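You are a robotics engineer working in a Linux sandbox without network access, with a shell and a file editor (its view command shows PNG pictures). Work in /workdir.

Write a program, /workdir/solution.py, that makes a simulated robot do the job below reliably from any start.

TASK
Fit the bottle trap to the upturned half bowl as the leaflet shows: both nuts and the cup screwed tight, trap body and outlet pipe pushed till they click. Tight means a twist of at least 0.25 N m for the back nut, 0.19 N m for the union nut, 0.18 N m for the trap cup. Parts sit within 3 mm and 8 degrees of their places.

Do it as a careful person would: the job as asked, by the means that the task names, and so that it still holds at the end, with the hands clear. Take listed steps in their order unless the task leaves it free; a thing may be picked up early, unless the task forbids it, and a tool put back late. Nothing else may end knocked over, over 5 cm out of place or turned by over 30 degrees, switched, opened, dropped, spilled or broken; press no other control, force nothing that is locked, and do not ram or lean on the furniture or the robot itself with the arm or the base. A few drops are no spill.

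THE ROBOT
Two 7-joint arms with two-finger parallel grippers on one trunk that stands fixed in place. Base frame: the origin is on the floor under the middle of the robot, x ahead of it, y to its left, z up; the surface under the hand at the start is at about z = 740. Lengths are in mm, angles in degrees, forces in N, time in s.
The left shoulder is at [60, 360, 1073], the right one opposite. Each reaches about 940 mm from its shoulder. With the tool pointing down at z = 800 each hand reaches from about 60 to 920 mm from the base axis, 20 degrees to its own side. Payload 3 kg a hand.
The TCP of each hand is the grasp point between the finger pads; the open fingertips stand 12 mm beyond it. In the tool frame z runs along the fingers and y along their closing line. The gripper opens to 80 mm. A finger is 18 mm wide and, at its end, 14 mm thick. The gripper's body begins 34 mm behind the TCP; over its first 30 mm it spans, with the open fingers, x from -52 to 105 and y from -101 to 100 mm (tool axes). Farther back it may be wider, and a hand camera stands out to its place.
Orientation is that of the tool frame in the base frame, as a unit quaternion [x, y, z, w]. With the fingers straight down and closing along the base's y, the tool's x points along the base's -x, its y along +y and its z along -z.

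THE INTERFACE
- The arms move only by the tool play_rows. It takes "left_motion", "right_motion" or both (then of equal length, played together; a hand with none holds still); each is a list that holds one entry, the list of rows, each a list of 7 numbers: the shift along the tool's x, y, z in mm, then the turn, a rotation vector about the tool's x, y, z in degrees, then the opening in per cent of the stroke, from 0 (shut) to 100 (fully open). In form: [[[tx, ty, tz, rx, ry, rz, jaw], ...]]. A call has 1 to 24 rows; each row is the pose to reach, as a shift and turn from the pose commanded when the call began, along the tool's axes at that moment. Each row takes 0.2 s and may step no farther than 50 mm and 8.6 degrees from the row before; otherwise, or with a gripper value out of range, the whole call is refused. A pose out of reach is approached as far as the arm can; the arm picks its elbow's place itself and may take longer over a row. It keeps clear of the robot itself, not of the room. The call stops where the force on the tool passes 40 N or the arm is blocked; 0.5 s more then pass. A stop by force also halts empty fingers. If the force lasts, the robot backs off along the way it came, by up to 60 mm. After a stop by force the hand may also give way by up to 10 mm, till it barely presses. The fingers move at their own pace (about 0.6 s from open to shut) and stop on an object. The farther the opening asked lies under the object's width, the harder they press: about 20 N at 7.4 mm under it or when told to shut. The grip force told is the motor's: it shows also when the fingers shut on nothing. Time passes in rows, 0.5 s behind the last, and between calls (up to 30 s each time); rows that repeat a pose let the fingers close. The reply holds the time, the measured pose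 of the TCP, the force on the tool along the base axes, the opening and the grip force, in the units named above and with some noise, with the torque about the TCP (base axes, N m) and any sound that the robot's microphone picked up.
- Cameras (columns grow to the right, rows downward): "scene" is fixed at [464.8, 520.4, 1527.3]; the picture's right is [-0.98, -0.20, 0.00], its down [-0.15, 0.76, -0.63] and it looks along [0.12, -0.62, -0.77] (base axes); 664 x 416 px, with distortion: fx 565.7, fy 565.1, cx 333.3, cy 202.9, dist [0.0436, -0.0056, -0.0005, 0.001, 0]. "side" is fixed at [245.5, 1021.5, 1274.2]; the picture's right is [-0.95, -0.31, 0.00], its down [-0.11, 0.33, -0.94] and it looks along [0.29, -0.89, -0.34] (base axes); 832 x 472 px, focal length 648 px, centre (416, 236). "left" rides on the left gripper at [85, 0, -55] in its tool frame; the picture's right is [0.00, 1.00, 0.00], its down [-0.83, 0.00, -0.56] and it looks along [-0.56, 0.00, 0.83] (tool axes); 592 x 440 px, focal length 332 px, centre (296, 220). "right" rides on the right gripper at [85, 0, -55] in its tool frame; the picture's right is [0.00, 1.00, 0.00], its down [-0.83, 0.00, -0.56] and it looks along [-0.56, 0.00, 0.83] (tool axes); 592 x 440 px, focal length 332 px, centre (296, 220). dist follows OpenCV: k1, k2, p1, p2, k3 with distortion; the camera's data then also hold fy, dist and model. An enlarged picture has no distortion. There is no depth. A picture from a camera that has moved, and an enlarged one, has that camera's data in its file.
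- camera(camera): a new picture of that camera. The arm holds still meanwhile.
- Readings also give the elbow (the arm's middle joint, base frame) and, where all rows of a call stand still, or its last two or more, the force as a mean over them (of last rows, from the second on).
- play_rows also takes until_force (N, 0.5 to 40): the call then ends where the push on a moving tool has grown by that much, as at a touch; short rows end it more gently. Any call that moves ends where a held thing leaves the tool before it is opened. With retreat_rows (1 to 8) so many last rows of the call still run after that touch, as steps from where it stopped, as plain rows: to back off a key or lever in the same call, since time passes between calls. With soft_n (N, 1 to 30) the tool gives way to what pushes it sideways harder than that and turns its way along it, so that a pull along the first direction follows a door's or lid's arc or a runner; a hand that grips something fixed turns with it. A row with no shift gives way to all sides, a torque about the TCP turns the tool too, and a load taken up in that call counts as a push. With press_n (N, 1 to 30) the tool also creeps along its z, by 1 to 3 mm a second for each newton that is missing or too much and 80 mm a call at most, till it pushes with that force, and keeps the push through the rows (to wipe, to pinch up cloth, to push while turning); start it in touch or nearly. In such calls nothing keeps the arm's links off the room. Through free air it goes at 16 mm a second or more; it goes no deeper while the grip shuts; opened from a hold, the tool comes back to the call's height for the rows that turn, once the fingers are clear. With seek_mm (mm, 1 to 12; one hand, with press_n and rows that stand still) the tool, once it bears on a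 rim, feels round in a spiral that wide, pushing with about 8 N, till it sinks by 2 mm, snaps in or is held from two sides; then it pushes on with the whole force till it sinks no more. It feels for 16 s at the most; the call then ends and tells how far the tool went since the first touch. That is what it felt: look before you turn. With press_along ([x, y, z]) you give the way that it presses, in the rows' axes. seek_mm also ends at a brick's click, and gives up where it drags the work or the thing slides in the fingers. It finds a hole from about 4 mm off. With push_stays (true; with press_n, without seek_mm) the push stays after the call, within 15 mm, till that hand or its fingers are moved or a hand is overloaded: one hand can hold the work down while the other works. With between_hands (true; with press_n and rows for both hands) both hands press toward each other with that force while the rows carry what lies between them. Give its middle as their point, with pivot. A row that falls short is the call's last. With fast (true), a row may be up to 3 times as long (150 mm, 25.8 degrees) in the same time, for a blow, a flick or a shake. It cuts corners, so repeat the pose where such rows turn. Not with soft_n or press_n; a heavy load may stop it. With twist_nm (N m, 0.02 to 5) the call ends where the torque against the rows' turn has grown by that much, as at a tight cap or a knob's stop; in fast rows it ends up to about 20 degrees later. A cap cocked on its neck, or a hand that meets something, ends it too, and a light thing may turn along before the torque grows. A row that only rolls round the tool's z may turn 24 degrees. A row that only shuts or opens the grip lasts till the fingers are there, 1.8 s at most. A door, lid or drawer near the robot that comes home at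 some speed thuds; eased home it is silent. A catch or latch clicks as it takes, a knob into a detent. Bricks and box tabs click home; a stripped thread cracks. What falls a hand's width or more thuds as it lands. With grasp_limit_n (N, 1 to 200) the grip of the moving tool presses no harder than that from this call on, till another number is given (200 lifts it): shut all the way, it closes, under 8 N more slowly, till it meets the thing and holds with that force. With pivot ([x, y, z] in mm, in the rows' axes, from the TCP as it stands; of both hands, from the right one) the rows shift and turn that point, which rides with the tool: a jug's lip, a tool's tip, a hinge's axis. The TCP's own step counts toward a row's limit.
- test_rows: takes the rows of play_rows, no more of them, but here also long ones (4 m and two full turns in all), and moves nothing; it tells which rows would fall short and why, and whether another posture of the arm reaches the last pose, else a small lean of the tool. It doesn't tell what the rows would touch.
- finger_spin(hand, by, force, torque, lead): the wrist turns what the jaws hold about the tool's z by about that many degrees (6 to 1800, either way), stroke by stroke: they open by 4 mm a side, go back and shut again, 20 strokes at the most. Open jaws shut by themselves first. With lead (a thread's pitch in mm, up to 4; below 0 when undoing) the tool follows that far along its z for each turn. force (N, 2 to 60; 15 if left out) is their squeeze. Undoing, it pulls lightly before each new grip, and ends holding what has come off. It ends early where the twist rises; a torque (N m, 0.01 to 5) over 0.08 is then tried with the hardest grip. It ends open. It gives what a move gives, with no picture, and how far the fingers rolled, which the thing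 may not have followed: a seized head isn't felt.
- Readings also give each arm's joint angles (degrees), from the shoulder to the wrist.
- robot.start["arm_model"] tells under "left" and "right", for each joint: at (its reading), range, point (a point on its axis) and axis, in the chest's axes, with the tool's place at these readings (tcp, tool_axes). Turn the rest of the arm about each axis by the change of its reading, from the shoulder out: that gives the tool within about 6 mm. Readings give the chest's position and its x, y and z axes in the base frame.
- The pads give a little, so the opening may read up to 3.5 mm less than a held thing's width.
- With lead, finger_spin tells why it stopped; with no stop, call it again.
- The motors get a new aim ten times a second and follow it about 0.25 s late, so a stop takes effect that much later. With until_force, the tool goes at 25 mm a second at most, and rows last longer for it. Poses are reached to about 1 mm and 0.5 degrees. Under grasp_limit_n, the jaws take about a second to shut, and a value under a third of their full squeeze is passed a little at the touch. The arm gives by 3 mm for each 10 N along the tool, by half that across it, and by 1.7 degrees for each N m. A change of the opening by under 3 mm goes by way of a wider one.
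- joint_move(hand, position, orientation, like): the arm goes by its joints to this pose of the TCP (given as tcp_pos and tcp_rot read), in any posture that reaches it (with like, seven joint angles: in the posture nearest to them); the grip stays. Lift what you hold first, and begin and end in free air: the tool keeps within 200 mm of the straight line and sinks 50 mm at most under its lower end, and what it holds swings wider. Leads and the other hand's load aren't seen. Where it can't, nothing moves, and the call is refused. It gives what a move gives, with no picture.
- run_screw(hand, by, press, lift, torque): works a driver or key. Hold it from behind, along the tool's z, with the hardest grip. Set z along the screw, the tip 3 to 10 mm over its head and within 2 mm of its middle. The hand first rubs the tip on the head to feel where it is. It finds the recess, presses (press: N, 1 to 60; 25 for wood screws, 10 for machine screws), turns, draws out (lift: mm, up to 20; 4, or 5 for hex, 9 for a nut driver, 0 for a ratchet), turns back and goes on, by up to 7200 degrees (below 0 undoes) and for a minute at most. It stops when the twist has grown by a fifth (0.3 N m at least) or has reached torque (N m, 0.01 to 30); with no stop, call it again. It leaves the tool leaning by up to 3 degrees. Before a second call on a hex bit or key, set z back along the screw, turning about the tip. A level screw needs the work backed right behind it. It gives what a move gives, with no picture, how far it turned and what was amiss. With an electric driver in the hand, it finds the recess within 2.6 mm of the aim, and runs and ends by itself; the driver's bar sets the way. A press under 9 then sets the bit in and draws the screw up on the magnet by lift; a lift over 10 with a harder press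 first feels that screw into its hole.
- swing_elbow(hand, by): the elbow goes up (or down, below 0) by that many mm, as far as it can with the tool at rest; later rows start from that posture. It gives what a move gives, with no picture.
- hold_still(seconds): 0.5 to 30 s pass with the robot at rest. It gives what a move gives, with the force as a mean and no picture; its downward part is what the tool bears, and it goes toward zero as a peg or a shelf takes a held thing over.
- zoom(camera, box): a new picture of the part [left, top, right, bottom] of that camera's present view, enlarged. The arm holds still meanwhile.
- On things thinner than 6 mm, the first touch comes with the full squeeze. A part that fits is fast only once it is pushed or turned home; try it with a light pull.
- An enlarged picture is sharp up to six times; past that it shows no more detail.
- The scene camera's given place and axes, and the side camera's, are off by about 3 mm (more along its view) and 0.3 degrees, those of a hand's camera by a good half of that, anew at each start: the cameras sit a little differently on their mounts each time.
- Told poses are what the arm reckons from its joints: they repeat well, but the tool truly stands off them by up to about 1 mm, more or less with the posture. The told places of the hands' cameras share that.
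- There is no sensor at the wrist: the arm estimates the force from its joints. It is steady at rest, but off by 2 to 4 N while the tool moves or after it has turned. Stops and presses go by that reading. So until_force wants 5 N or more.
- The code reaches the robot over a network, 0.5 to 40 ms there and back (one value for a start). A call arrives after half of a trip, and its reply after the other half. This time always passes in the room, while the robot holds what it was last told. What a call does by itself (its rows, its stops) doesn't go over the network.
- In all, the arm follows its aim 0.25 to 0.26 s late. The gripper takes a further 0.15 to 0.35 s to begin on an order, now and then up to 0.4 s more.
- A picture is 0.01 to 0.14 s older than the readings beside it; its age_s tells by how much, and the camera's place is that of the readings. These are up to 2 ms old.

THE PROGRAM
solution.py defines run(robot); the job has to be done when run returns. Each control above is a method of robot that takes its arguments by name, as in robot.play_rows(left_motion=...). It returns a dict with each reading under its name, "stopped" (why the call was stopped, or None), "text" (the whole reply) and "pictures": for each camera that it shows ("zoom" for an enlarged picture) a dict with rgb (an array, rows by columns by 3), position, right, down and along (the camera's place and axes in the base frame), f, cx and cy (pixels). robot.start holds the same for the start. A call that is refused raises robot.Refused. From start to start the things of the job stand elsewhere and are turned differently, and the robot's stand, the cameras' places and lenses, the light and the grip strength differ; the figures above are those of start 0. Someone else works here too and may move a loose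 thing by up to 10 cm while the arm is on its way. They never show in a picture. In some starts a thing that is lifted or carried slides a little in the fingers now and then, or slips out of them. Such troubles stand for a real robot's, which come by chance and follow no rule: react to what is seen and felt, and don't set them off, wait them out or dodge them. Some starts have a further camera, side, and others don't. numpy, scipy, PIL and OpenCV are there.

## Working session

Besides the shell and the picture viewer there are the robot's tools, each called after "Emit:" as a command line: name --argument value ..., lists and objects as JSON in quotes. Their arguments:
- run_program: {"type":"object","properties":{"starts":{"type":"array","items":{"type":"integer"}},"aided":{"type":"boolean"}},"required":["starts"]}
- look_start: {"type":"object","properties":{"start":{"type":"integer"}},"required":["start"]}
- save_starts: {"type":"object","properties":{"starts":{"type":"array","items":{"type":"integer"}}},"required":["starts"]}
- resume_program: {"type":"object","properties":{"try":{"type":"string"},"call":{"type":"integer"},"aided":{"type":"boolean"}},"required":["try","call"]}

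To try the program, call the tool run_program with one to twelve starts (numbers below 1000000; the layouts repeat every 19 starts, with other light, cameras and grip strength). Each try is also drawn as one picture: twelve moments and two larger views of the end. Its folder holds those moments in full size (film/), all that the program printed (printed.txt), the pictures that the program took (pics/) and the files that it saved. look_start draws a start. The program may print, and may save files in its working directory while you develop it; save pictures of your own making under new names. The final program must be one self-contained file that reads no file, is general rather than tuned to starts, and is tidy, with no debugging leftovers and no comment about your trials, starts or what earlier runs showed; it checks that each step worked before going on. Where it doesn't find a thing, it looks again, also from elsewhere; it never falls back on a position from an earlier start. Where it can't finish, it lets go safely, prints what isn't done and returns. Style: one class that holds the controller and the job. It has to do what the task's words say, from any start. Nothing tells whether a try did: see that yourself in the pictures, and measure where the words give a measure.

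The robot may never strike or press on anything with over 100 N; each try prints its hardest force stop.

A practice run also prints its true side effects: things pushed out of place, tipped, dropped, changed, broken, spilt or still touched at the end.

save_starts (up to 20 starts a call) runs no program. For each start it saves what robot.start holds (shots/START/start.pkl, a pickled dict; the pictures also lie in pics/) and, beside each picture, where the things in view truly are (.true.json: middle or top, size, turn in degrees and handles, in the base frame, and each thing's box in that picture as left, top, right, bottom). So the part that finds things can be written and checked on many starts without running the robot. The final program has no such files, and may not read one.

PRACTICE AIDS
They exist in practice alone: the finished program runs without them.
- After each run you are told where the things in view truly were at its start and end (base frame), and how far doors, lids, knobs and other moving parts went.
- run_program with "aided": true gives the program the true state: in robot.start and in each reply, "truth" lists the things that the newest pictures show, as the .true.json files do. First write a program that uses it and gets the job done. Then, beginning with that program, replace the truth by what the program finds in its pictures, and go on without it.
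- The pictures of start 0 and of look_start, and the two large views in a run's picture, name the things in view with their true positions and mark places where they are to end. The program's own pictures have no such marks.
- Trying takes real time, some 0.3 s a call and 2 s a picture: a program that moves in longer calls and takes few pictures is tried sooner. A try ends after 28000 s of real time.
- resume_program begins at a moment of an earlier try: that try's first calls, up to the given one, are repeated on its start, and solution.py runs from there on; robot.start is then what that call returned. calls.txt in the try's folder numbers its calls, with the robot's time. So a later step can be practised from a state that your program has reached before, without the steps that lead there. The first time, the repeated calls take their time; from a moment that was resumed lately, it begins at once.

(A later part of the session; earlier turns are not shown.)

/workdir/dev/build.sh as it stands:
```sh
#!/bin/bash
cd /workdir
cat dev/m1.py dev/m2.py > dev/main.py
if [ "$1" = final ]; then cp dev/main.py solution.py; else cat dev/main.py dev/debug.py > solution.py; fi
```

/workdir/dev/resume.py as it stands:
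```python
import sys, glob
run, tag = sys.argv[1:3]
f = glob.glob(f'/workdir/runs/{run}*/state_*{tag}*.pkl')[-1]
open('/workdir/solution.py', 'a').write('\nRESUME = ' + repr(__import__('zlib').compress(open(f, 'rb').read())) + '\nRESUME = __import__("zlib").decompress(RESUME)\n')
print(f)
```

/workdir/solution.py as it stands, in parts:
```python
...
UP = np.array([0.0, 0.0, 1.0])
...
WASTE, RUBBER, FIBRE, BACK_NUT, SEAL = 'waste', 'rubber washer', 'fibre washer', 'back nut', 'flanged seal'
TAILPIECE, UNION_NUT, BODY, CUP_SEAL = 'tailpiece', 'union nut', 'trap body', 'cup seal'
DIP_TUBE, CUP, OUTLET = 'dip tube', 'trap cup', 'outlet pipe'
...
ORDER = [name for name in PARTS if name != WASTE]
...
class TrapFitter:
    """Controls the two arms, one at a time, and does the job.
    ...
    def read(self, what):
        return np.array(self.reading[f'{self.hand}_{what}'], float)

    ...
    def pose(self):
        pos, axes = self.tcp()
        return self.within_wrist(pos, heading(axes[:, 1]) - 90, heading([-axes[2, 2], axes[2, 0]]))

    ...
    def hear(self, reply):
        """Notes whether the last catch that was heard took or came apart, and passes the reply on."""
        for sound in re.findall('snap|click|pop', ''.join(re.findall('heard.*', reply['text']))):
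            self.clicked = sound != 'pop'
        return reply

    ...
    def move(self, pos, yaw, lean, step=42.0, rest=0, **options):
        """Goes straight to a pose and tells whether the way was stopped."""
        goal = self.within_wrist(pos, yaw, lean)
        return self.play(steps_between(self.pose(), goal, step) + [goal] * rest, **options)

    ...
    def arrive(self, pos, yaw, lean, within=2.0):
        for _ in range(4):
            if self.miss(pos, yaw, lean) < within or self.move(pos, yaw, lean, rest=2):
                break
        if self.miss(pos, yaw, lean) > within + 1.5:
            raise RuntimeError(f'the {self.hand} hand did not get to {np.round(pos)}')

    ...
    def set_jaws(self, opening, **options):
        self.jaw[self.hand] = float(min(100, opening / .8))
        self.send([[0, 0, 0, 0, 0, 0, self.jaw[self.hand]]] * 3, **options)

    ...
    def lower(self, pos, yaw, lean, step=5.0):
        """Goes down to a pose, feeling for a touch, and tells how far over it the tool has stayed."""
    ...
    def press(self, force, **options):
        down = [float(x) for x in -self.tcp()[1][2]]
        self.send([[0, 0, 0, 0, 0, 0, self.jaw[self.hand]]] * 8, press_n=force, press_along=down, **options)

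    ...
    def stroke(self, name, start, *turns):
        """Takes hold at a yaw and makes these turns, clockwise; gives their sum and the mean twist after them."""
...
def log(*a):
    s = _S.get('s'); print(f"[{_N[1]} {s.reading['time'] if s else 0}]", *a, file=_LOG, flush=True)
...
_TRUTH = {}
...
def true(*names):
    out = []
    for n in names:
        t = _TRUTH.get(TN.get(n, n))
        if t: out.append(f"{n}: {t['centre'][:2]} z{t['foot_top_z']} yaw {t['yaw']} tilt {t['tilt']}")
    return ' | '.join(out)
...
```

```bash
cd /workdir; sed -n 1,30p runs/045_start51/log.txt | cut -c1-250; ls runs/045_start51 | head -30; sed -n 1,3p runs/045_start51/calls.txt | cut -c1-200; tail -3 runs/045_start51/calls.txt | cut -c1-200
```

```text
[0 1175.0] grasps trap cup 355 ((1.30 left -30.00 0) (1.70 left -180.00 0))
[0 1175.0] grasps trap cup 355 ((1.30 left -30.00 0) (1.70 left -180.00 0))
[3 1183.5]   fit1 pick [ 460.05 -119.07  740.72] axis [ 0. -0.] yaw 0.0 score 0.84 seen 1.00
[4 1183.5]   nb outlet pipe [(0.27, 4)]
[9 1188.7]     call {'until_force': 7} [459.8, -118.5, 780.2] F [0.0, 0.4, 0.9] T -0.06 w 68.6 g 0.0 q7 24.0  
[9 1190.4] lower ([ 460.05 -119.07  780.  ] -30.00 0) -> 0.20
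[11 1193.0] pick trap cup left ([ 459.3 -118.5  810.3] -30.02 0.53) held [-0.82 -0.   40.19] 55.1 trap cup: [460.0, -119.0] z[770.0, 817.0] yaw 3.0 tilt 0
[13 1197.5]   fit2 measure_held [ 671.59   30.03 1002.74] axis [0.59 0.13] yaw 0.0 score 0.87 seen 0.82
[13 1197.5] held [-1.07 -0.07 39.46] [ 0.  0. -1.]
[14 1197.5]   fit3 measure_mouth [632.58  52.81 810.94] axis [-0.  0.] yaw -146.5 score 0.70 seen 1.00
[14 1197.5] aim (trap cup) -> ([631.73  53.39 991.89] -30.02 0.07 9.40)
[20 1203.7]     call {'until_force': 7} [632.2, 53.6, 998.6] F [0.0, 0.1, -1.9] T 0.03 w 55.1 g 37.3 q7 -1.3  ['heard: pop']
[20 1205.2] lower ([631.73  53.39 998.89] -30.02 0.07 1.50) -> -0.29
[20 1205.2] insert (trap cup) -> True
[24 1208.9]   fit4 height_over_seat [632.08  52.71 811.99] axis [ 0. -0.] yaw -146.5 score 0.85 seen 1.00
[24 1208.9] over seat trap cup 1.99 bowl [632.08  52.71 810.  ] trap cup: [632.0, 52.0] z[959.0, 1006.0] yaw 3.0 tilt 0 | waste: [632.0, 53.0] z[740.0, 846.0] yaw -146.0 tilt 0 | trap body: [612.0, 39.0] z[888.0, 963.0] yaw -147.0 tilt 0
[29 1217.1]     call {'press_n': 10} [633.3, 52.8, 992.8] F [-1.3, 1.6, 10.3] T 0.0 w 56.1 g 37.5 q7 33.4  
[30 1219.2]     call {'press_n': 16} [633.4, 52.8, 992.8] F [-2.6, 2.1, 15.4] T 0.01 w 56.1 g 37.4 q7 33.4  
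[31 1221.3]     call {'press_n': 24} [633.4, 52.8, 992.7] F [-3.0, 2.8, 23.2] T -0.03 w 56.1 g 37.3 q7 33.5  
[32 1223.4]     call {'press_n': 8, 'twist_nm': 0.7} [632.4, 51.9, 992.2] F [1.6, 1.5, 8.9] T -0.04 w 56.1 g 37.5 q7 -17.3  
[33 1225.7]     call {'press_n': 10} [632.4, 51.8, 992.2] F [1.1, 1.9, 10.5] T -0.03 w 56.1 g 37.7 q7 -17.3  
[34 1227.8]     call {'press_n': 16} [632.5, 51.8, 992.2] F [-0.2, 2.7, 15.6] T -0.08 w 56.1 g 37.6 q7 -17.3  
[35 1229.9]     call {'press_n': 24} [632.5, 51.8, 992.2] F [0.3, 2.8, 22.3] T -0.09 w 56.1 g 37.8 q7 -17.3  
[36 1232.1]     call {'press_n': 8, 'twist_nm': 0.7} [631.7, 52.1, 992.0] F [2.9, -1.3, 6.5] T 0.02 w 56.1 g 37.8 q7 -68.7  
[37 1234.4]     call {'press_n': 10} [631.7, 52.1, 992.0] F [2.2, -1.0, 10.1] T -0.01 w 56.1 g 37.5 q7 -68.7  
[38 1236.5]     call {'press_n': 16} [631.8, 52.1, 991.9] F [1.0, 0.0, 15.5] T 0.0 w 56.1 g 37.5 q7 -68.7  
[39 1238.6]     call {'press_n': 24} [631.8, 52.0, 991.9] F [-1.2, 1.3, 24.2] T 0.01 w 56.1 g 37.5 q7 -68.7  
[40 1240.7]     call {'press_n': 8, 'twist_nm': 0.7} [631.4, 52.6, 991.6] F [0.4, -2.8, 7.3] T -0.02 w 56.1 g 37.2 q7 -119.6  
[41 1245.0] stroke (trap cup 6.76 53.33 53.33 53.33) -> (159.94 -0.22) trap cup: [632.0, 52.0] z[957.0, 1004.0] yaw -157.0 tilt 0 | waste: [632.0, 53.0] z[740.0, 846.0] yaw -146.0 tilt 0 | trap body: [611.0, 41.0] z[886.0, 961.0] yaw -151.0 tilt 0
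[45 1253.2]     call {'press_n': 10} [632.0, 53.1, 993.2] F [-1.5, 0.9, 9.5] T 0.0 w 55.8 g 37.1 q7 34.0  
calls.txt
film
film.png
fit_001.pkl
fit_001_pick.jpg
fit_002.pkl
fit_002_measure_held.jpg
fit_003.pkl
fit_003_measure_mouth.jpg
fit_004.pkl
fit_004_height_over_seat.jpg
fit_005.pkl
fit_005_measure_bowl.jpg
fit_006.pkl
fit_006_measure_bowl.jpg
fit_007.pkl
fit_007_height_over_seat.jpg
fit_008.pkl
fit_008_pick.jpg
fit_009.pkl
fit_009_measure_held.jpg
fit_010.pkl
fit_010_measure_mouth.jpg
fit_011.pkl
fit_011_height_over_seat.jpg
joints.txt
log.txt
nb_4.pkl
pics
printed.txt
1 4.0 s play_rows
2 7.1 s play_rows
3 7.1 s camera
837 1480.3 s zoom
838 1485.4 s play_rows
839 1486.5 s play_rows
```

```bash
cd /workdir; cat > dev/x_latch.py <<'EOF'


# ---- experiment
STROKE_PICS = 1
def _t(s, tag):
    s.hear(s.robot.camera(camera=s.hand)); log('   X', tag, s.clicked, s.read('tcp_pos'), s.read('force'), true(CUP, BODY, WASTE))
def click_home(s):
    if s.held or CUP not in s.fitted:
        return _click(s)
    for lift in (2, 4, 7):
        if not s.clicked:
            _t(s, 'before')
            pos, yaw, lean = s.pose()
            s.move(pos + lift * UP, yaw, lean, 2, rest=2)
            _t(s, f'lifted {lift}')
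            s.press(12)
            _t(s, 'pressed')
    return s.clicked
_click = TrapFitter.click_home
TrapFitter.click_home = click_home
def _stop(s, *a): 
    log(_TRUTH.get(BODY)); raise KeyboardInterrupt
def _tight(s, *a): log(_TRUTH.get(BODY)); return True
TrapFitter.tighten = _tight
ORDER.remove(OUTLET)
EOF
dev/build.sh; python dev/resume.py 044_start51 dip; cat dev/x_latch.py >> solution.py
```

```text
/workdir/runs/044_start51/state_654_dip_tube.pkl
```

Emit:
resume_program --try "044_start51" --call 654 --aided true

```text
start 51: the program ran to its end; ended at 1422 s after 220 calls; force stops 0; side effects: none; picture: runs/046_start51/film.png
truly, at the start (base frame, mm): upturned half bowl middle [638.0, 49.0, 793.0], turned -93.0 degrees; rubber washer middle [525.0, 224.0, 751.0], turned -83.0 degrees; fibre washer middle [614.0, 235.0, 750.0], turned -83.0 degrees; flanged seal middle [441.0, 155.0, 748.0], turned -177.0 degrees; flanged tailpiece middle [770.0, -130.0, 771.0], turned 154.0 degrees; dip tube middle [451.0, 68.0, 774.0], turned -53.0 degrees; cup seal middle [704.0, 246.0, 751.0], turned -83.0 degrees; back nut middle [429.0, 249.0, 747.0], turned -25.0 degrees; union nut middle [430.0, -206.0, 751.0], turned -58.0 degrees; trap body middle [675.0, -122.0, 777.0], turned 71.0 degrees; trap cup middle [460.0, -120.0, 764.0], turned 3.0 degrees; outlet pipe middle [533.0, -183.0, 777.0], turned -3.0 degrees; blue filter cartridge middle [595.0, 362.0, 782.0], turned -90.0 degrees; white filter cartridge middle [685.0, 362.0, 782.0], turned -90.0 degrees; washer rest middle [614.0, 235.0, 744.0], turned -83.0 degrees; outlet elbow middle [570.0, 442.0, 763.0], turned -90.0 degrees
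truly, at the end (base frame, mm): upturned half bowl middle [632.0, 53.0, 793.0], turned -146.0 degrees; rubber washer middle [633.0, 53.0, 812.0], turned -137.0 degrees; fibre washer middle [633.0, 53.0, 816.0], turned -137.0 degrees; flanged tailpiece middle [633.0, 53.0, 879.0], turned 118.0 degrees; dip tube middle [632.0, 52.0, 949.0], turned -68.0 degrees; cup seal middle [632.0, 52.0, 950.0], turned -68.0 degrees; back nut middle [632.0, 53.0, 825.0], turned -91.0 degrees; union nut middle [632.0, 53.0, 844.0], turned 173.0 degrees; trap body middle [610.0, 45.0, 924.0], turned -162.0 degrees; trap cup middle [633.0, 53.0, 976.0], turned -156.0 degrees; outlet pipe middle [533.0, -183.0, 777.0], turned -3.0 degrees; spray arm middle [460.0, -505.0, 750.0], turned -90.0 degrees; blue nozzle middle [537.0, -535.0, 747.0], turned -90.0 degrees; orange nozzle middle [537.0, -475.0, 749.0], turned -90.0 degrees; bridge link middle [570.0, 516.0, 763.0], turned -90.0 degrees; fine filter middle [457.0, -305.0, 769.0], turned -90.0 degrees
done 18 time 1422.1
```

```bash
cd /workdir; grep -E "heard|stroke|X |^\[[0-9]+ [0-9.]+\] \{" runs/046_start51/log.txt | sed -e 's/\.0,/,/g; s/\.0\]/]/g; s/trap //g; s/tilt 0//g; s/| waste.*yaw -14[0-9].0//' | cut -c1-220 | head -90
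```

```text
[31 1220.9]     call {'press_n': 8, 'twist_nm': 0.7} [633, 52.3, 992.7] F [0.4, -1.2, 8.8] T 0.22 w 56.1 g 37.9 q7 -120.2  ['heard: pop']
[33 1224.9] stroke (cup 6.77 53.33 53.33 53.33) -> (160.54 -0.07) cup: [633, 52] z[957, 1004] yaw -157.0   
[37 1232.9]    X before False [632.4  53.  993.1] [-0.6  0.9  1.7] cup: [632, 53] z[957, 1004] yaw -157.0  | body: [612, 40] z[886, 962] yaw -149.0   
[39 1234.2]    X lifted 2 False [632.2  53.  994.6] [-0.3  1.2  0.3] cup: [632, 53] z[958, 1006] yaw -157.0  | body: [612, 40] z[888, 963] yaw -149.0   
[41 1236.3]    X pressed False [632.6  52.6 993.1] [-3.   2.7 12. ] cup: [633, 52] z[957, 1004] yaw -157.0  | body: [612, 40] z[886, 961] yaw -149.0   
[42 1236.3]    X before False [632.6  52.6 993.1] [-3.   2.7 12. ] cup: [633, 52] z[957, 1004] yaw -157.0  | body: [612, 40] z[886, 961] yaw -149.0   
[44 1237.9]    X lifted 4 False [632.7  53.  993.2] [-0.7  2.1  4.8] cup: [633, 53] z[957, 1004] yaw -157.0  | body: [612, 40] z[886, 962] yaw -149.0   
[46 1240]    X pressed False [632.5  52.8 993.1] [-0.6  2.1 12.2] cup: [633, 53] z[957, 1004] yaw -157.0  | body: [612, 40] z[886, 962] yaw -149.0   
[47 1240]    X before False [632.5  52.8 993.1] [-0.6  2.1 12.2] cup: [633, 53] z[957, 1004] yaw -157.0  | body: [612, 40] z[886, 962] yaw -149.0   
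[49 1241.7]    X lifted 7 False [632.7  53.1 993.2] [0.2 1.7 1.2] cup: [633, 53] z[957, 1004] yaw -157.0  | body: [612, 40] z[886, 962] yaw -149.0   
[51 1243.9]    X pressed False [632.8  52.7 993.1] [-1.8  2.2 11.8] cup: [633, 52] z[957, 1004] yaw -157.0  | body: [612, 40] z[886, 962] yaw -149.0   
[53 1246.2]    X before False [632.1  52.5 992.8] [-0.3  0.1  8. ] cup: [632, 52] z[956, 1004] yaw 150.0  | body: [611, 41] z[886, 961] yaw -152.0   
[55 1247.5]    X lifted 2 False [632.   52.5 992.8] [ 1.8 -0.9  3.9] cup: [632, 52] z[956, 1004] yaw 150.0  | body: [611, 41] z[886, 961] yaw -153.0   
[57 1249.6]    X pressed False [632.1  52.5 992.8] [-0.2  0.6 12.4] cup: [632, 52] z[956, 1003] yaw 150.0  | body: [611, 41] z[886, 961] yaw -153.0   
[58 1249.6]    X before False [632.1  52.5 992.8] [-0.2  0.6 12.4] cup: [632, 52] z[956, 1003] yaw 150.0  | body: [611, 41] z[886, 961] yaw -153.0   
[60 1251.2]    X lifted 4 False [632.3  52.9 992.9] [ 1.3 -0.4  5.6] cup: [632, 52] z[956, 1004] yaw 150.0  | body: [611, 41] z[886, 962] yaw -153.0   
[62 1253.3]    X pressed False [632.3  52.7 992.8] [-0.5  0.3 12.6] cup: [632, 52] z[956, 1004] yaw 150.0  | body: [611, 41] z[886, 962] yaw -152.0   
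[63 1253.3]    X before False [632.3  52.7 992.8] [-0.5  0.3 12.6] cup: [632, 52] z[956, 1004] yaw 150.0  | body: [611, 41] z[886, 962] yaw -152.0   
[65 1255]    X lifted 7 False [632.1  53.2 992.9] [ 3.  -0.9  2.2] cup: [632, 53] z[956, 1004] yaw 150.0  | body: [611, 41] z[886, 962] yaw -153.0   
[67 1257.2]    X pressed False [632.2  52.9 992.8] [-1.1  1.4 13.1] cup: [632, 52] z[956, 1004] yaw 150.0  | body: [611, 41] z[886, 962] yaw -153.0   
[69 1259.5]    X before False [632.2  52.6 992.4] [0.5 0.7 8.1] cup: [632, 52] z[956, 1003] yaw 97.0  | body: [611, 42] z[886, 961] yaw -153.0   
[71 1260.8]    X lifted 2 False [632.   52.7 992.4] [ 3.6 -0.5  3.9] cup: [632, 52] z[956, 1003] yaw 97.0  | body: [611, 42] z[886, 961] yaw -153.0   
[73 1263]    X pressed False [632.1  52.6 992.4] [ 1.8  0.2 11.2] cup: [632, 52] z[956, 1003] yaw 97.0  | body: [611, 41] z[886, 961] yaw -153.0   
[74 1263]    X before False [632.1  52.6 992.4] [ 1.8  0.2 11.2] cup: [632, 52] z[956, 1003] yaw 97.0  | body: [611, 41] z[886, 961] yaw -153.0   
[76 1264.5]    X lifted 4 False [632.1  52.6 992.4] [ 2.8 -0.8  5.7] cup: [632, 52] z[956, 1003] yaw 97.0  | body: [611, 41] z[886, 961] yaw -153.0   
[78 1266.6]    X pressed False [632.1  52.6 992.4] [ 1.5 -0.2 12.7] cup: [632, 52] z[956, 1003] yaw 97.0  | body: [611, 41] z[886, 961] yaw -153.0   
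[79 1266.6]    X before False [632.1  52.6 992.4] [ 1.5 -0.2 12.7] cup: [632, 52] z[956, 1003] yaw 97.0  | body: [611, 41] z[886, 961] yaw -153.0   
[81 1268.3]    X lifted 7 False [632.   52.6 992.5] [ 3.9 -2.   0.3] cup: [632, 52] z[956, 1003] yaw 97.0  | body: [610, 41] z[886, 961] yaw -153.0   
[83 1270.5]    X pressed False [632.1  52.6 992.4] [ 1.2 -0.2 12.7] cup: [632, 52] z[956, 1003] yaw 97.0  | body: [610, 41] z[886, 961] yaw -153.0   
[86 1274.7] stroke (cup 6.77 53.33 53.33 53.33) -> (160.06 0.03) cup: [632, 52] z[956, 1003] yaw 43.0    | body: [610, 42] z[886, 961] yaw -154.0 
[90 1283.2]    X before False [632.   52.9 991.7] [-0.1  0.1  2.3] cup: [632, 53] z[956, 1003] yaw 43.0  | body: [610, 42] z[886, 961] yaw -154.0   
[92 1284.5]    X lifted 2 False [632.2  52.9 993.4] [-0.4 -0.1  0.8] cup: [632, 53] z[957, 1004] yaw 43.0  | body: [611, 42] z[888, 963] yaw -154.0   
[94 1286.6]    X pressed False [632.5  52.9 991.9] [-3.4  2.1 12.4] cup: [632, 53] z[956, 1003] yaw 43.0  | body: [611, 42] z[886, 961] yaw -154.0   
[95 1286.6]    X before False [632.5  52.9 991.9] [-3.4  2.1 12.4] cup: [632, 53] z[956, 1003] yaw 43.0  | body: [611, 42] z[886, 961] yaw -154.0   
[97 1288.2]    X lifted 4 False [632.6  52.8 991.9] [-1.4  0.9  5.5] cup: [632, 53] z[956, 1003] yaw 43.0  | body: [611, 42] z[886, 961] yaw -154.0   
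[99 1290.3]    X pressed False [632.6  52.8 991.9] [-3.1  1.6 12.9] cup: [632, 52] z[956, 1003] yaw 43.0  | body: [611, 42] z[886, 961] yaw -154.0   
[100 1290.3]    X before False [632.6  52.8 991.9] [-3.1  1.6 12.9] cup: [632, 52] z[956, 1003] yaw 43.0  | body: [611, 42] z[886, 961] yaw -154.0   
[102 1292]    X lifted 7 False [632.3  53.  992.4] [-0.1  0.4  0.5] cup: [632, 53] z[956, 1003] yaw 43.0  | body: [610, 42] z[887, 962] yaw -154.0   
[104 1294.2]    X pressed False [632.6  52.7 991.9] [-2.5  1.8 11. ] cup: [632, 52] z[956, 1003] yaw 43.0  | body: [611, 42] z[886, 962] yaw -154.0   
[106 1296.5]    X before False [632.5  52.  991.4] [ 0.6 -1.2  8.4] cup: [632, 52] z[955, 1003] yaw -10.0  | body: [610, 42] z[886, 962] yaw -156.0   
[108 1297.8]    X lifted 2 False [632.4  52.  991.5] [ 1.4 -1.4  5.1] cup: [632, 52] z[955, 1003] yaw -10.0  | body: [610, 42] z[886, 962] yaw -156.0   
[110 1300]    X pressed False [632.6  52.1 991.4] [-0.2 -2.  12.3] cup: [632, 52] z[955, 1002] yaw -10.0  | body: [610, 42] z[886, 961] yaw -156.0   
[111 1300]    X before False [632.6  52.1 991.4] [-0.2 -2.  12.3] cup: [632, 52] z[955, 1002] yaw -10.0  | body: [610, 42] z[886, 961] yaw -156.0   
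[113 1301.5]    X lifted 4 False [632.5  52.  991.4] [ 1.5 -1.4  5.1] cup: [632, 52] z[955, 1002] yaw -10.0  | body: [610, 42] z[886, 961] yaw -156.0   
[115 1303.6]    X pressed False [632.6  52.  991.4] [ 0.3 -0.1 12.1] cup: [632, 52] z[955, 1002] yaw -10.0  | body: [610, 42] z[886, 961] yaw -156.0   
[116 1303.6]    X before False [632.6  52.  991.4] [ 0.3 -0.1 12.1] cup: [632, 52] z[955, 1002] yaw -10.0  | body: [610, 42] z[886, 961] yaw -156.0   
[118 1305.3]    X lifted 7 False [632.1  52.3 991.5] [ 3.5 -0.9  1.3] cup: [632, 52] z[955, 1003] yaw -10.0  | body: [610, 43] z[886, 962] yaw -156.0   
[120 1307.5]    X pressed False [632.4  52.2 991.4] [-0.9  1.  11.8] cup: [632, 52] z[955, 1002] yaw -10.0  | body: [610, 43] z[886, 961] yaw -156.0   
[122 1309.8]    X before False [632.2  52.4 991. ] [ 0.3 -2.1  6.8] cup: [632, 53] z[955, 1002] yaw -64.0  | body: [610, 43] z[886, 962] yaw -156.0   
[124 1311.1]    X lifted 2 False [632.1  52.5 991.1] [ 1.  -2.3  3.2] cup: [632, 53] z[955, 1002] yaw -64.0  | body: [610, 43] z[886, 962] yaw -156.0   
[126 1313.2]    X pressed False [632.2  52.4 991. ] [-0.9 -1.  11.6] cup: [632, 53] z[955, 1002] yaw -64.0  | body: [610, 43] z[886, 961] yaw -156.0   
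[127 1313.2]    X before False [632.2  52.4 991. ] [-0.9 -1.  11.6] cup: [632, 53] z[955, 1002] yaw -64.0  | body: [610, 43] z[886, 961] yaw -156.0   
[129 1314.8]    X lifted 4 False [632.1  52.5 991. ] [ 0.5 -1.8  6.4] cup: [632, 53] z[955, 1002] yaw -64.0  | body: [610, 43] z[886, 962] yaw -156.0   
[131 1316.9]    X pressed False [632.2  52.4 991. ] [-0.6 -1.3 11.8] cup: [632, 53] z[955, 1002] yaw -64.0  | body: [610, 43] z[886, 961] yaw -156.0   
[132 1316.9]    X before False [632.2  52.4 991. ] [-0.6 -1.3 11.8] cup: [632, 53] z[955, 1002] yaw -64.0  | body: [610, 43] z[886, 961] yaw -156.0   
[134 1318.7]    X lifted 7 False [632.3  52.5 991. ] [ 0.3 -2.1  1.5] cup: [632, 53] z[955, 1002] yaw -64.0  | body: [610, 43] z[886, 961] yaw -156.0   
[136 1320.8]    X pressed False [632.2  52.5 991. ] [-0.4 -1.5 11.9] cup: [632, 53] z[955, 1002] yaw -64.0  | body: [610, 43] z[886, 961] yaw -156.0   
[139 1325] stroke (cup 6.77 53.33 53.33 53.33) -> (159.95 -0.02) cup: [632, 53] z[955, 1002] yaw -117.0    | body: [610, 43] z[886, 961] yaw -157.0 
[143 1333]    X before False [632.1  52.3 991.6] [0.1 0.5 1.5] cup: [632, 52] z[955, 1002] yaw -117.0 tilt 1 | body: [610, 43] z[886, 962] yaw -157.0 tilt 1  
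[145 1334.3]    X lifted 2 False [632.1  52.5 992.7] [0.4 0.9 0.3] cup: [632, 52] z[956, 1003] yaw -117.0  | body: [610, 43] z[888, 963] yaw -157.0   
[147 1336.4]    X pressed False [632.4  52.6 991.6] [-2.6  2.9 13.2] cup: [632, 52] z[955, 1002] yaw -117.0  | body: [610, 43] z[886, 961] yaw -157.0   
[148 1336.4]    X before False [632.4  52.6 991.6] [-2.6  2.9 13.2] cup: [632, 52] z[955, 1002] yaw -117.0  | body: [610, 43] z[886, 961] yaw -157.0   
[150 1338]    X lifted 4 False [632.   52.2 991.7] [1.2 0.9 6.5] cup: [632, 52] z[954, 1002] yaw -117.0  | body: [610, 43] z[886, 962] yaw -157.0   
[152 1340.1]    X pressed False [632.4  52.2 991.7] [-1.5  2.4 11.7] cup: [632, 52] z[955, 1002] yaw -117.0  | body: [610, 43] z[886, 962] yaw -157.0   
[153 1340.1]    X before False [632.4  52.2 991.7] [-1.5  2.4 11.7] cup: [632, 52] z[955, 1002] yaw -117.0  | body: [610, 43] z[886, 962] yaw -157.0   
[155 1341.8]    X lifted 7 False [632.   52.2 992.9] [0.7 0.6 2.3] cup: [632, 52] z[956, 1003] yaw -117.0  | body: [610, 43] z[887, 963] yaw -157.0   
[157 1344]    X pressed False [632.4  52.6 991.7] [-1.4  1.7 12.9] cup: [632, 52] z[955, 1002] yaw -117.0  | body: [610, 43] z[886, 962] yaw -157.0   
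[159 1346.3]    X before False [632.4  52.3 991.4] [ 0.2 -1.   6.4] cup: [632, 52] z[954, 1002] yaw -170.0 tilt 1 | body: [610, 44] z[886, 962] yaw -158.0   
[161 1347.6]    X lifted 2 False [632.5  52.4 991.4] [ 0.9 -1.2  4.2] cup: [632, 52] z[954, 1002] yaw -170.0  | body: [610, 44] z[886, 962] yaw -158.0   
[163 1349.7]    X pressed False [632.7  52.5 991.3] [-1.4  0.  12.8] cup: [632, 52] z[954, 1001] yaw -170.0  | body: [610, 44] z[886, 962] yaw -158.0   
[164 1349.7]    X before False [632.7  52.5 991.3] [-1.4  0.  12.8] cup: [632, 52] z[954, 1001] yaw -170.0  | body: [610, 44] z[886, 962] yaw -158.0   
[166 1351.3]    X lifted 4 False [632.6  52.4 991.3] [ 0.2 -0.9  6. ] cup: [632, 52] z[954, 1002] yaw -170.0  | body: [610, 44] z[886, 962] yaw -158.0   
[168 1353.4]    X pressed False [632.7  52.5 991.3] [-1.5  0.1 12.5] cup: [632, 52] z[954, 1001] yaw -170.0  | body: [610, 44] z[886, 962] yaw -158.0   
[169 1353.4]    X before False [632.7  52.5 991.3] [-1.5  0.1 12.5] cup: [632, 52] z[954, 1001] yaw -170.0  | body: [610, 44] z[886, 962] yaw -158.0   
[171 1355.1]    X lifted 7 False [632.1  52.5 991.4] [ 1.  -1.5  1.1] cup: [632, 52] z[954, 1002] yaw -170.0  | body: [610, 44] z[886, 962] yaw -158.0   
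[173 1357.2]    X pressed False [632.4  52.5 991.3] [-2.2  0.9 11.7] cup: [632, 52] z[954, 1002] yaw -170.0  | body: [610, 44] z[886, 962] yaw -158.0   
[175 1359.6]    X before False [632.3  52.7 990.8] [ 1.9 -2.   8.1] cup: [632, 52] z[954, 1001] yaw 136.0  | body: [610, 44] z[886, 962] yaw -160.0   
[177 1360.9]    X lifted 2 False [632.   52.6 990.8] [ 2.6 -1.9  5.7] cup: [632, 52] z[954, 1001] yaw 136.0 tilt 1 | body: [610, 44] z[886, 962] yaw -160.0   
[179 1363]    X pressed False [632.2  52.8 990.7] [ 0.9 -2.5 12.4] cup: [632, 52] z[954, 1001] yaw 136.0  | body: [610, 44] z[886, 962] yaw -160.0   
[180 1363]    X before False [632.2  52.8 990.7] [ 0.9 -2.5 12.4] cup: [632, 52] z[954, 1001] yaw 136.0  | body: [610, 44] z[886, 962] yaw -160.0   
[182 1364.6]    X lifted 4 False [632.4  52.8 990.7] [ 0.2 -2.4  6. ] cup: [632, 52] z[954, 1001] yaw 136.0  | body: [610, 44] z[886, 962] yaw -160.0   
[184 1366.7]    X pressed False [632.2  52.8 990.8] [ 0.7 -3.1 11. ] cup: [632, 52] z[954, 1001] yaw 136.0  | body: [610, 44] z[886, 962] yaw -160.0   
[185 1366.7]    X before False [632.2  52.8 990.8] [ 0.7 -3.1 11. ] cup: [632, 52] z[954, 1001] yaw 136.0  | body: [610, 44] z[886, 962] yaw -160.0   
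[187 1368.4]    X lifted 7 False [632.2  52.7 990.8] [ 1.9 -1.8 -1.5] cup: [632, 52] z[954, 1001] yaw 136.0  | body: [610, 44] z[886, 962] yaw -160.0   
[189 1370.5]    X pressed False [632.2  52.8 990.7] [ 0.3  0.1 11.8] cup: [632, 53] z[954, 1001] yaw 136.0  | body: [610, 44] z[886, 961] yaw -160.0   
[190 1370.5]     call {'press_n': 8, 'twist_nm': 0.7} [632.5, 52.8, 990.4] F [2.8, -0.1, 7.3] T 0.27 w 55.4 g 38.2 q7 -117.5  ['heard: snap']
[192 1374.8] stroke (cup 6.77 53.33 53.33 53.33) -> (159.95 0.07) cup: [632, 53] z[954, 1001] yaw 83.0    | body: [610, 45] z[887, 962] yaw -162.0 
[200 1391.6] stroke (cup 6.77 53.33 53.33 53.33) -> (160.06 0.05) cup: [633, 53] z[953, 1000] yaw -77.0    | body: [610, 45] z[887, 962] yaw -162.0 
[208 1406] stroke (cup 6.77 26.48 26.48 26.48) -> (79.12 -0.05) cup: [633, 53] z[952, 999] yaw -156.0    | body: [610, 45] z[887, 962] yaw -162.0 
[208 1406] {'name': 'body', 'centre': [610, 45, 924], 'size': [105, 57, 75], 'yaw': -162, 'tilt': 0, 'foot_top_z': [887, 962]}
```

```bash
cd /workdir; cat > dev/x_latch.py <<'EOF'


# ---- experiment
STROKE_PICS = 1
def _t(s, tag):
    s.hear(s.robot.camera(camera=s.hand)); log('   X', tag, s.clicked, s.read('tcp_pos'), s.read('force'), true(CUP, BODY))
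def click_home(s):
    if s.held or CUP not in s.fitted:
        return _click(s)
    for lift in (3, 6, 12, 18):
        if not s.clicked:
            pos, yaw, lean = s.pose()
            s.arrive(pos + lift * UP, yaw, lean, .5)
            _t(s, f'lifted {lift}')
            s.lower(pos + UP, yaw, lean, 3)
            _t(s, 'lowered')
            s.press(12)
            _t(s, 'pressed')
    return s.clicked
_click = TrapFitter.click_home
TrapFitter.click_home = click_home
def _tight(s, *a): return True
TrapFitter.tighten = _tight
ORDER.remove(OUTLET)
EOF
dev/build.sh; python dev/resume.py 044_start51 dip; cat dev/x_latch.py >> solution.py
cat > dev/xl.sh <<'EOF'
#!/bin/bash
grep -E "${2:-heard|stroke|X |!!}" /workdir/runs/$1/log.txt | sed -e 's/\.0,/,/g; s/\.0\]/]/g; s/trap //g; s/tilt 0//g; s/| waste: [^y]*yaw/W/; s/stopped in row.*commanded[^[]*/STOP /; s/  */ /g' | cut -c1-${3:-190}
EOF
chmod +x dev/xl.sh
```

```text
/workdir/runs/044_start51/state_654_dip_tube.pkl
```

Emit:
resume_program --try "044_start51" --call 654 --aided true

```text
start 51: the program ran to its end; ended at 1318 s after 80 calls; force stops 0; side effects: none; picture: runs/047_start51/film.png
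truly, at the start (base frame, mm): upturned half bowl middle [638.0, 49.0, 793.0], turned -93.0 degrees; rubber washer middle [525.0, 224.0, 751.0], turned -83.0 degrees; fibre washer middle [614.0, 235.0, 750.0], turned -83.0 degrees; flanged seal middle [441.0, 155.0, 748.0], turned -177.0 degrees; flanged tailpiece middle [770.0, -130.0, 771.0], turned 154.0 degrees; dip tube middle [451.0, 68.0, 774.0], turned -53.0 degrees; cup seal middle [704.0, 246.0, 751.0], turned -83.0 degrees; back nut middle [429.0, 249.0, 747.0], turned -25.0 degrees; union nut middle [430.0, -206.0, 751.0], turned -58.0 degrees; trap body middle [675.0, -122.0, 777.0], turned 71.0 degrees; trap cup middle [460.0, -120.0, 764.0], turned 3.0 degrees; outlet pipe middle [533.0, -183.0, 777.0], turned -3.0 degrees; blue filter cartridge middle [595.0, 362.0, 782.0], turned -90.0 degrees; white filter cartridge middle [685.0, 362.0, 782.0], turned -90.0 degrees; washer rest middle [614.0, 235.0, 744.0], turned -83.0 degrees; outlet elbow middle [570.0, 442.0, 763.0], turned -90.0 degrees
truly, at the end (base frame, mm): upturned half bowl middle [632.0, 53.0, 793.0], turned -147.0 degrees; rubber washer middle [632.0, 53.0, 812.0], turned -137.0 degrees; fibre washer middle [632.0, 53.0, 816.0], turned -137.0 degrees; flanged tailpiece middle [632.0, 53.0, 879.0], turned 118.0 degrees; dip tube middle [632.0, 52.0, 949.0], turned -54.0 degrees; cup seal middle [632.0, 52.0, 950.0], turned -54.0 degrees; back nut middle [632.0, 53.0, 825.0], turned -92.0 degrees; union nut middle [632.0, 53.0, 844.0], turned 172.0 degrees; trap body middle [612.0, 40.0, 924.0], turned -147.0 degrees; trap cup middle [632.0, 53.0, 975.0], turned -156.0 degrees; outlet pipe middle [533.0, -183.0, 777.0], turned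 -3.0 degrees; spray arm middle [460.0, -505.0, 750.0], turned -90.0 degrees; blue nozzle middle [537.0, -535.0, 747.0], turned -90.0 degrees; orange nozzle middle [537.0, -475.0, 749.0], turned -90.0 degrees; bridge link middle [570.0, 516.0, 763.0], turned -90.0 degrees; fine filter middle [457.0, -305.0, 769.0], turned -90.0 degrees
done 18 time 1317.7
```

```bash
cd /workdir; dev/xl.sh 047_start51 | head -60
```

```text
[28 1219.5] stroke (cup 6.75 53.33 53.33 53.33) -> (160.26 -0.08) cup: [632, 52] z[957, 1004] yaw -157.0 W -147.0 | body: [612, 39] z[887, 962] yaw -147.0 
[36 1236.3] stroke (cup 6.75 53.33 53.33 53.33) -> (159.79 0.06) cup: [632, 52] z[956, 1003] yaw 44.0 W -147.0 | body: [612, 39] z[887, 962] yaw -147.0 
[44 1253.7] stroke (cup 6.75 53.33 53.33 53.33) -> (160.04 -0.08) cup: [632, 52] z[955, 1002] yaw -116.0 W -147.0 | body: [612, 39] z[887, 962] yaw -147.0 
[52 1271.2] stroke (cup 6.75 53.33 53.33 53.33) -> (159.93 -0.18) cup: [632, 52] z[954, 1001] yaw 83.0 W -147.0 | body: [612, 40] z[887, 962] yaw -147.0 
[60 1287.8] stroke (cup 6.75 53.33 53.33 53.33) -> (159.57 -0.08) cup: [632, 52] z[953, 1000] yaw -76.0 W -147.0 | body: [612, 40] z[887, 962] yaw -147.0 
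[68 1302] stroke (cup 6.75 26.81 26.81 26.81) -> (80.33 -0.11) cup: [632, 53] z[952, 999] yaw -156.0 W -147.0 | body: [612, 40] z[887, 962] yaw -147.0 
```

```bash
cd /workdir; cat >> dev/x_latch.py <<'EOF'
_send = TrapFitter.send
EXTRA = {}
def send(s, rows, **o):
    if 'twist_nm' in o or o.get('press_n') == 11: o.update(EXTRA)
    return _send(s, rows, **o)
TrapFitter.send = send
def run_down(s, name, first, last):
    s.stroke(name, first, 20, 10)
    for variant in 'AABBCCAABBCC':
        log('X variant', variant)
        s.set_jaws(68, grasp_limit_n=12 if variant == 'B' else 200)
        EXTRA.clear()
        if variant == 'C': EXTRA['soft_n'] = 2
        try:
            for k in range(2): s.stroke(name, first, 80, 80)
            for k in range(2): s.stroke(name, last, -80, -80)
        except robot_refused as e:
            log('X refused', e)
robot_refused = Exception
TrapFitter.run_down = run_down
EOF
dev/build.sh; python dev/resume.py 044_start51 dip; cat dev/x_latch.py >> solution.py
```

```text
/workdir/runs/044_start51/state_654_dip_tube.pkl
```

Emit:
resume_program --try "044_start51" --call 654 --aided true

```text
start 51: the program ran to its end; ended at 3743 s after 2481 calls; force stops 0; side effects: none; picture: runs/048_start51/film.png
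truly, at the start (base frame, mm): upturned half bowl middle [638.0, 49.0, 793.0], turned -93.0 degrees; rubber washer middle [525.0, 224.0, 751.0], turned -83.0 degrees; fibre washer middle [614.0, 235.0, 750.0], turned -83.0 degrees; flanged seal middle [441.0, 155.0, 748.0], turned -177.0 degrees; flanged tailpiece middle [770.0, -130.0, 771.0], turned 154.0 degrees; dip tube middle [451.0, 68.0, 774.0], turned -53.0 degrees; cup seal middle [704.0, 246.0, 751.0], turned -83.0 degrees; back nut middle [429.0, 249.0, 747.0], turned -25.0 degrees; union nut middle [430.0, -206.0, 751.0], turned -58.0 degrees; trap body middle [675.0, -122.0, 777.0], turned 71.0 degrees; trap cup middle [460.0, -120.0, 764.0], turned 3.0 degrees; outlet pipe middle [533.0, -183.0, 777.0], turned -3.0 degrees; blue filter cartridge middle [595.0, 362.0, 782.0], turned -90.0 degrees; white filter cartridge middle [685.0, 362.0, 782.0], turned -90.0 degrees; washer rest middle [614.0, 235.0, 744.0], turned -83.0 degrees; outlet elbow middle [570.0, 442.0, 763.0], turned -90.0 degrees
truly, at the end (base frame, mm): upturned half bowl middle [632.0, 53.0, 793.0], turned -146.0 degrees; rubber washer middle [632.0, 53.0, 812.0], turned -136.0 degrees; fibre washer middle [632.0, 54.0, 816.0], turned -135.0 degrees; flanged tailpiece middle [632.0, 53.0, 879.0], turned 121.0 degrees; dip tube middle [632.0, 54.0, 949.0], turned -82.0 degrees; cup seal middle [632.0, 53.0, 950.0], turned -83.0 degrees; back nut middle [632.0, 53.0, 825.0], turned -89.0 degrees; union nut middle [632.0, 53.0, 844.0], turned 176.0 degrees; trap body middle [608.0, 50.0, 924.0], turned -173.0 degrees; trap cup middle [632.0, 53.0, 982.0], turned -25.0 degrees; outlet pipe middle [533.0, -183.0, 777.0], turned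 -3.0 degrees; spray arm middle [460.0, -505.0, 750.0], turned -90.0 degrees; blue nozzle middle [537.0, -535.0, 747.0], turned -90.0 degrees; orange nozzle middle [537.0, -475.0, 749.0], turned -90.0 degrees; bridge link middle [570.0, 516.0, 763.0], turned -90.0 degrees; fine filter middle [457.0, -305.0, 769.0], turned -90.0 degrees
done 18 time 3742.7
```

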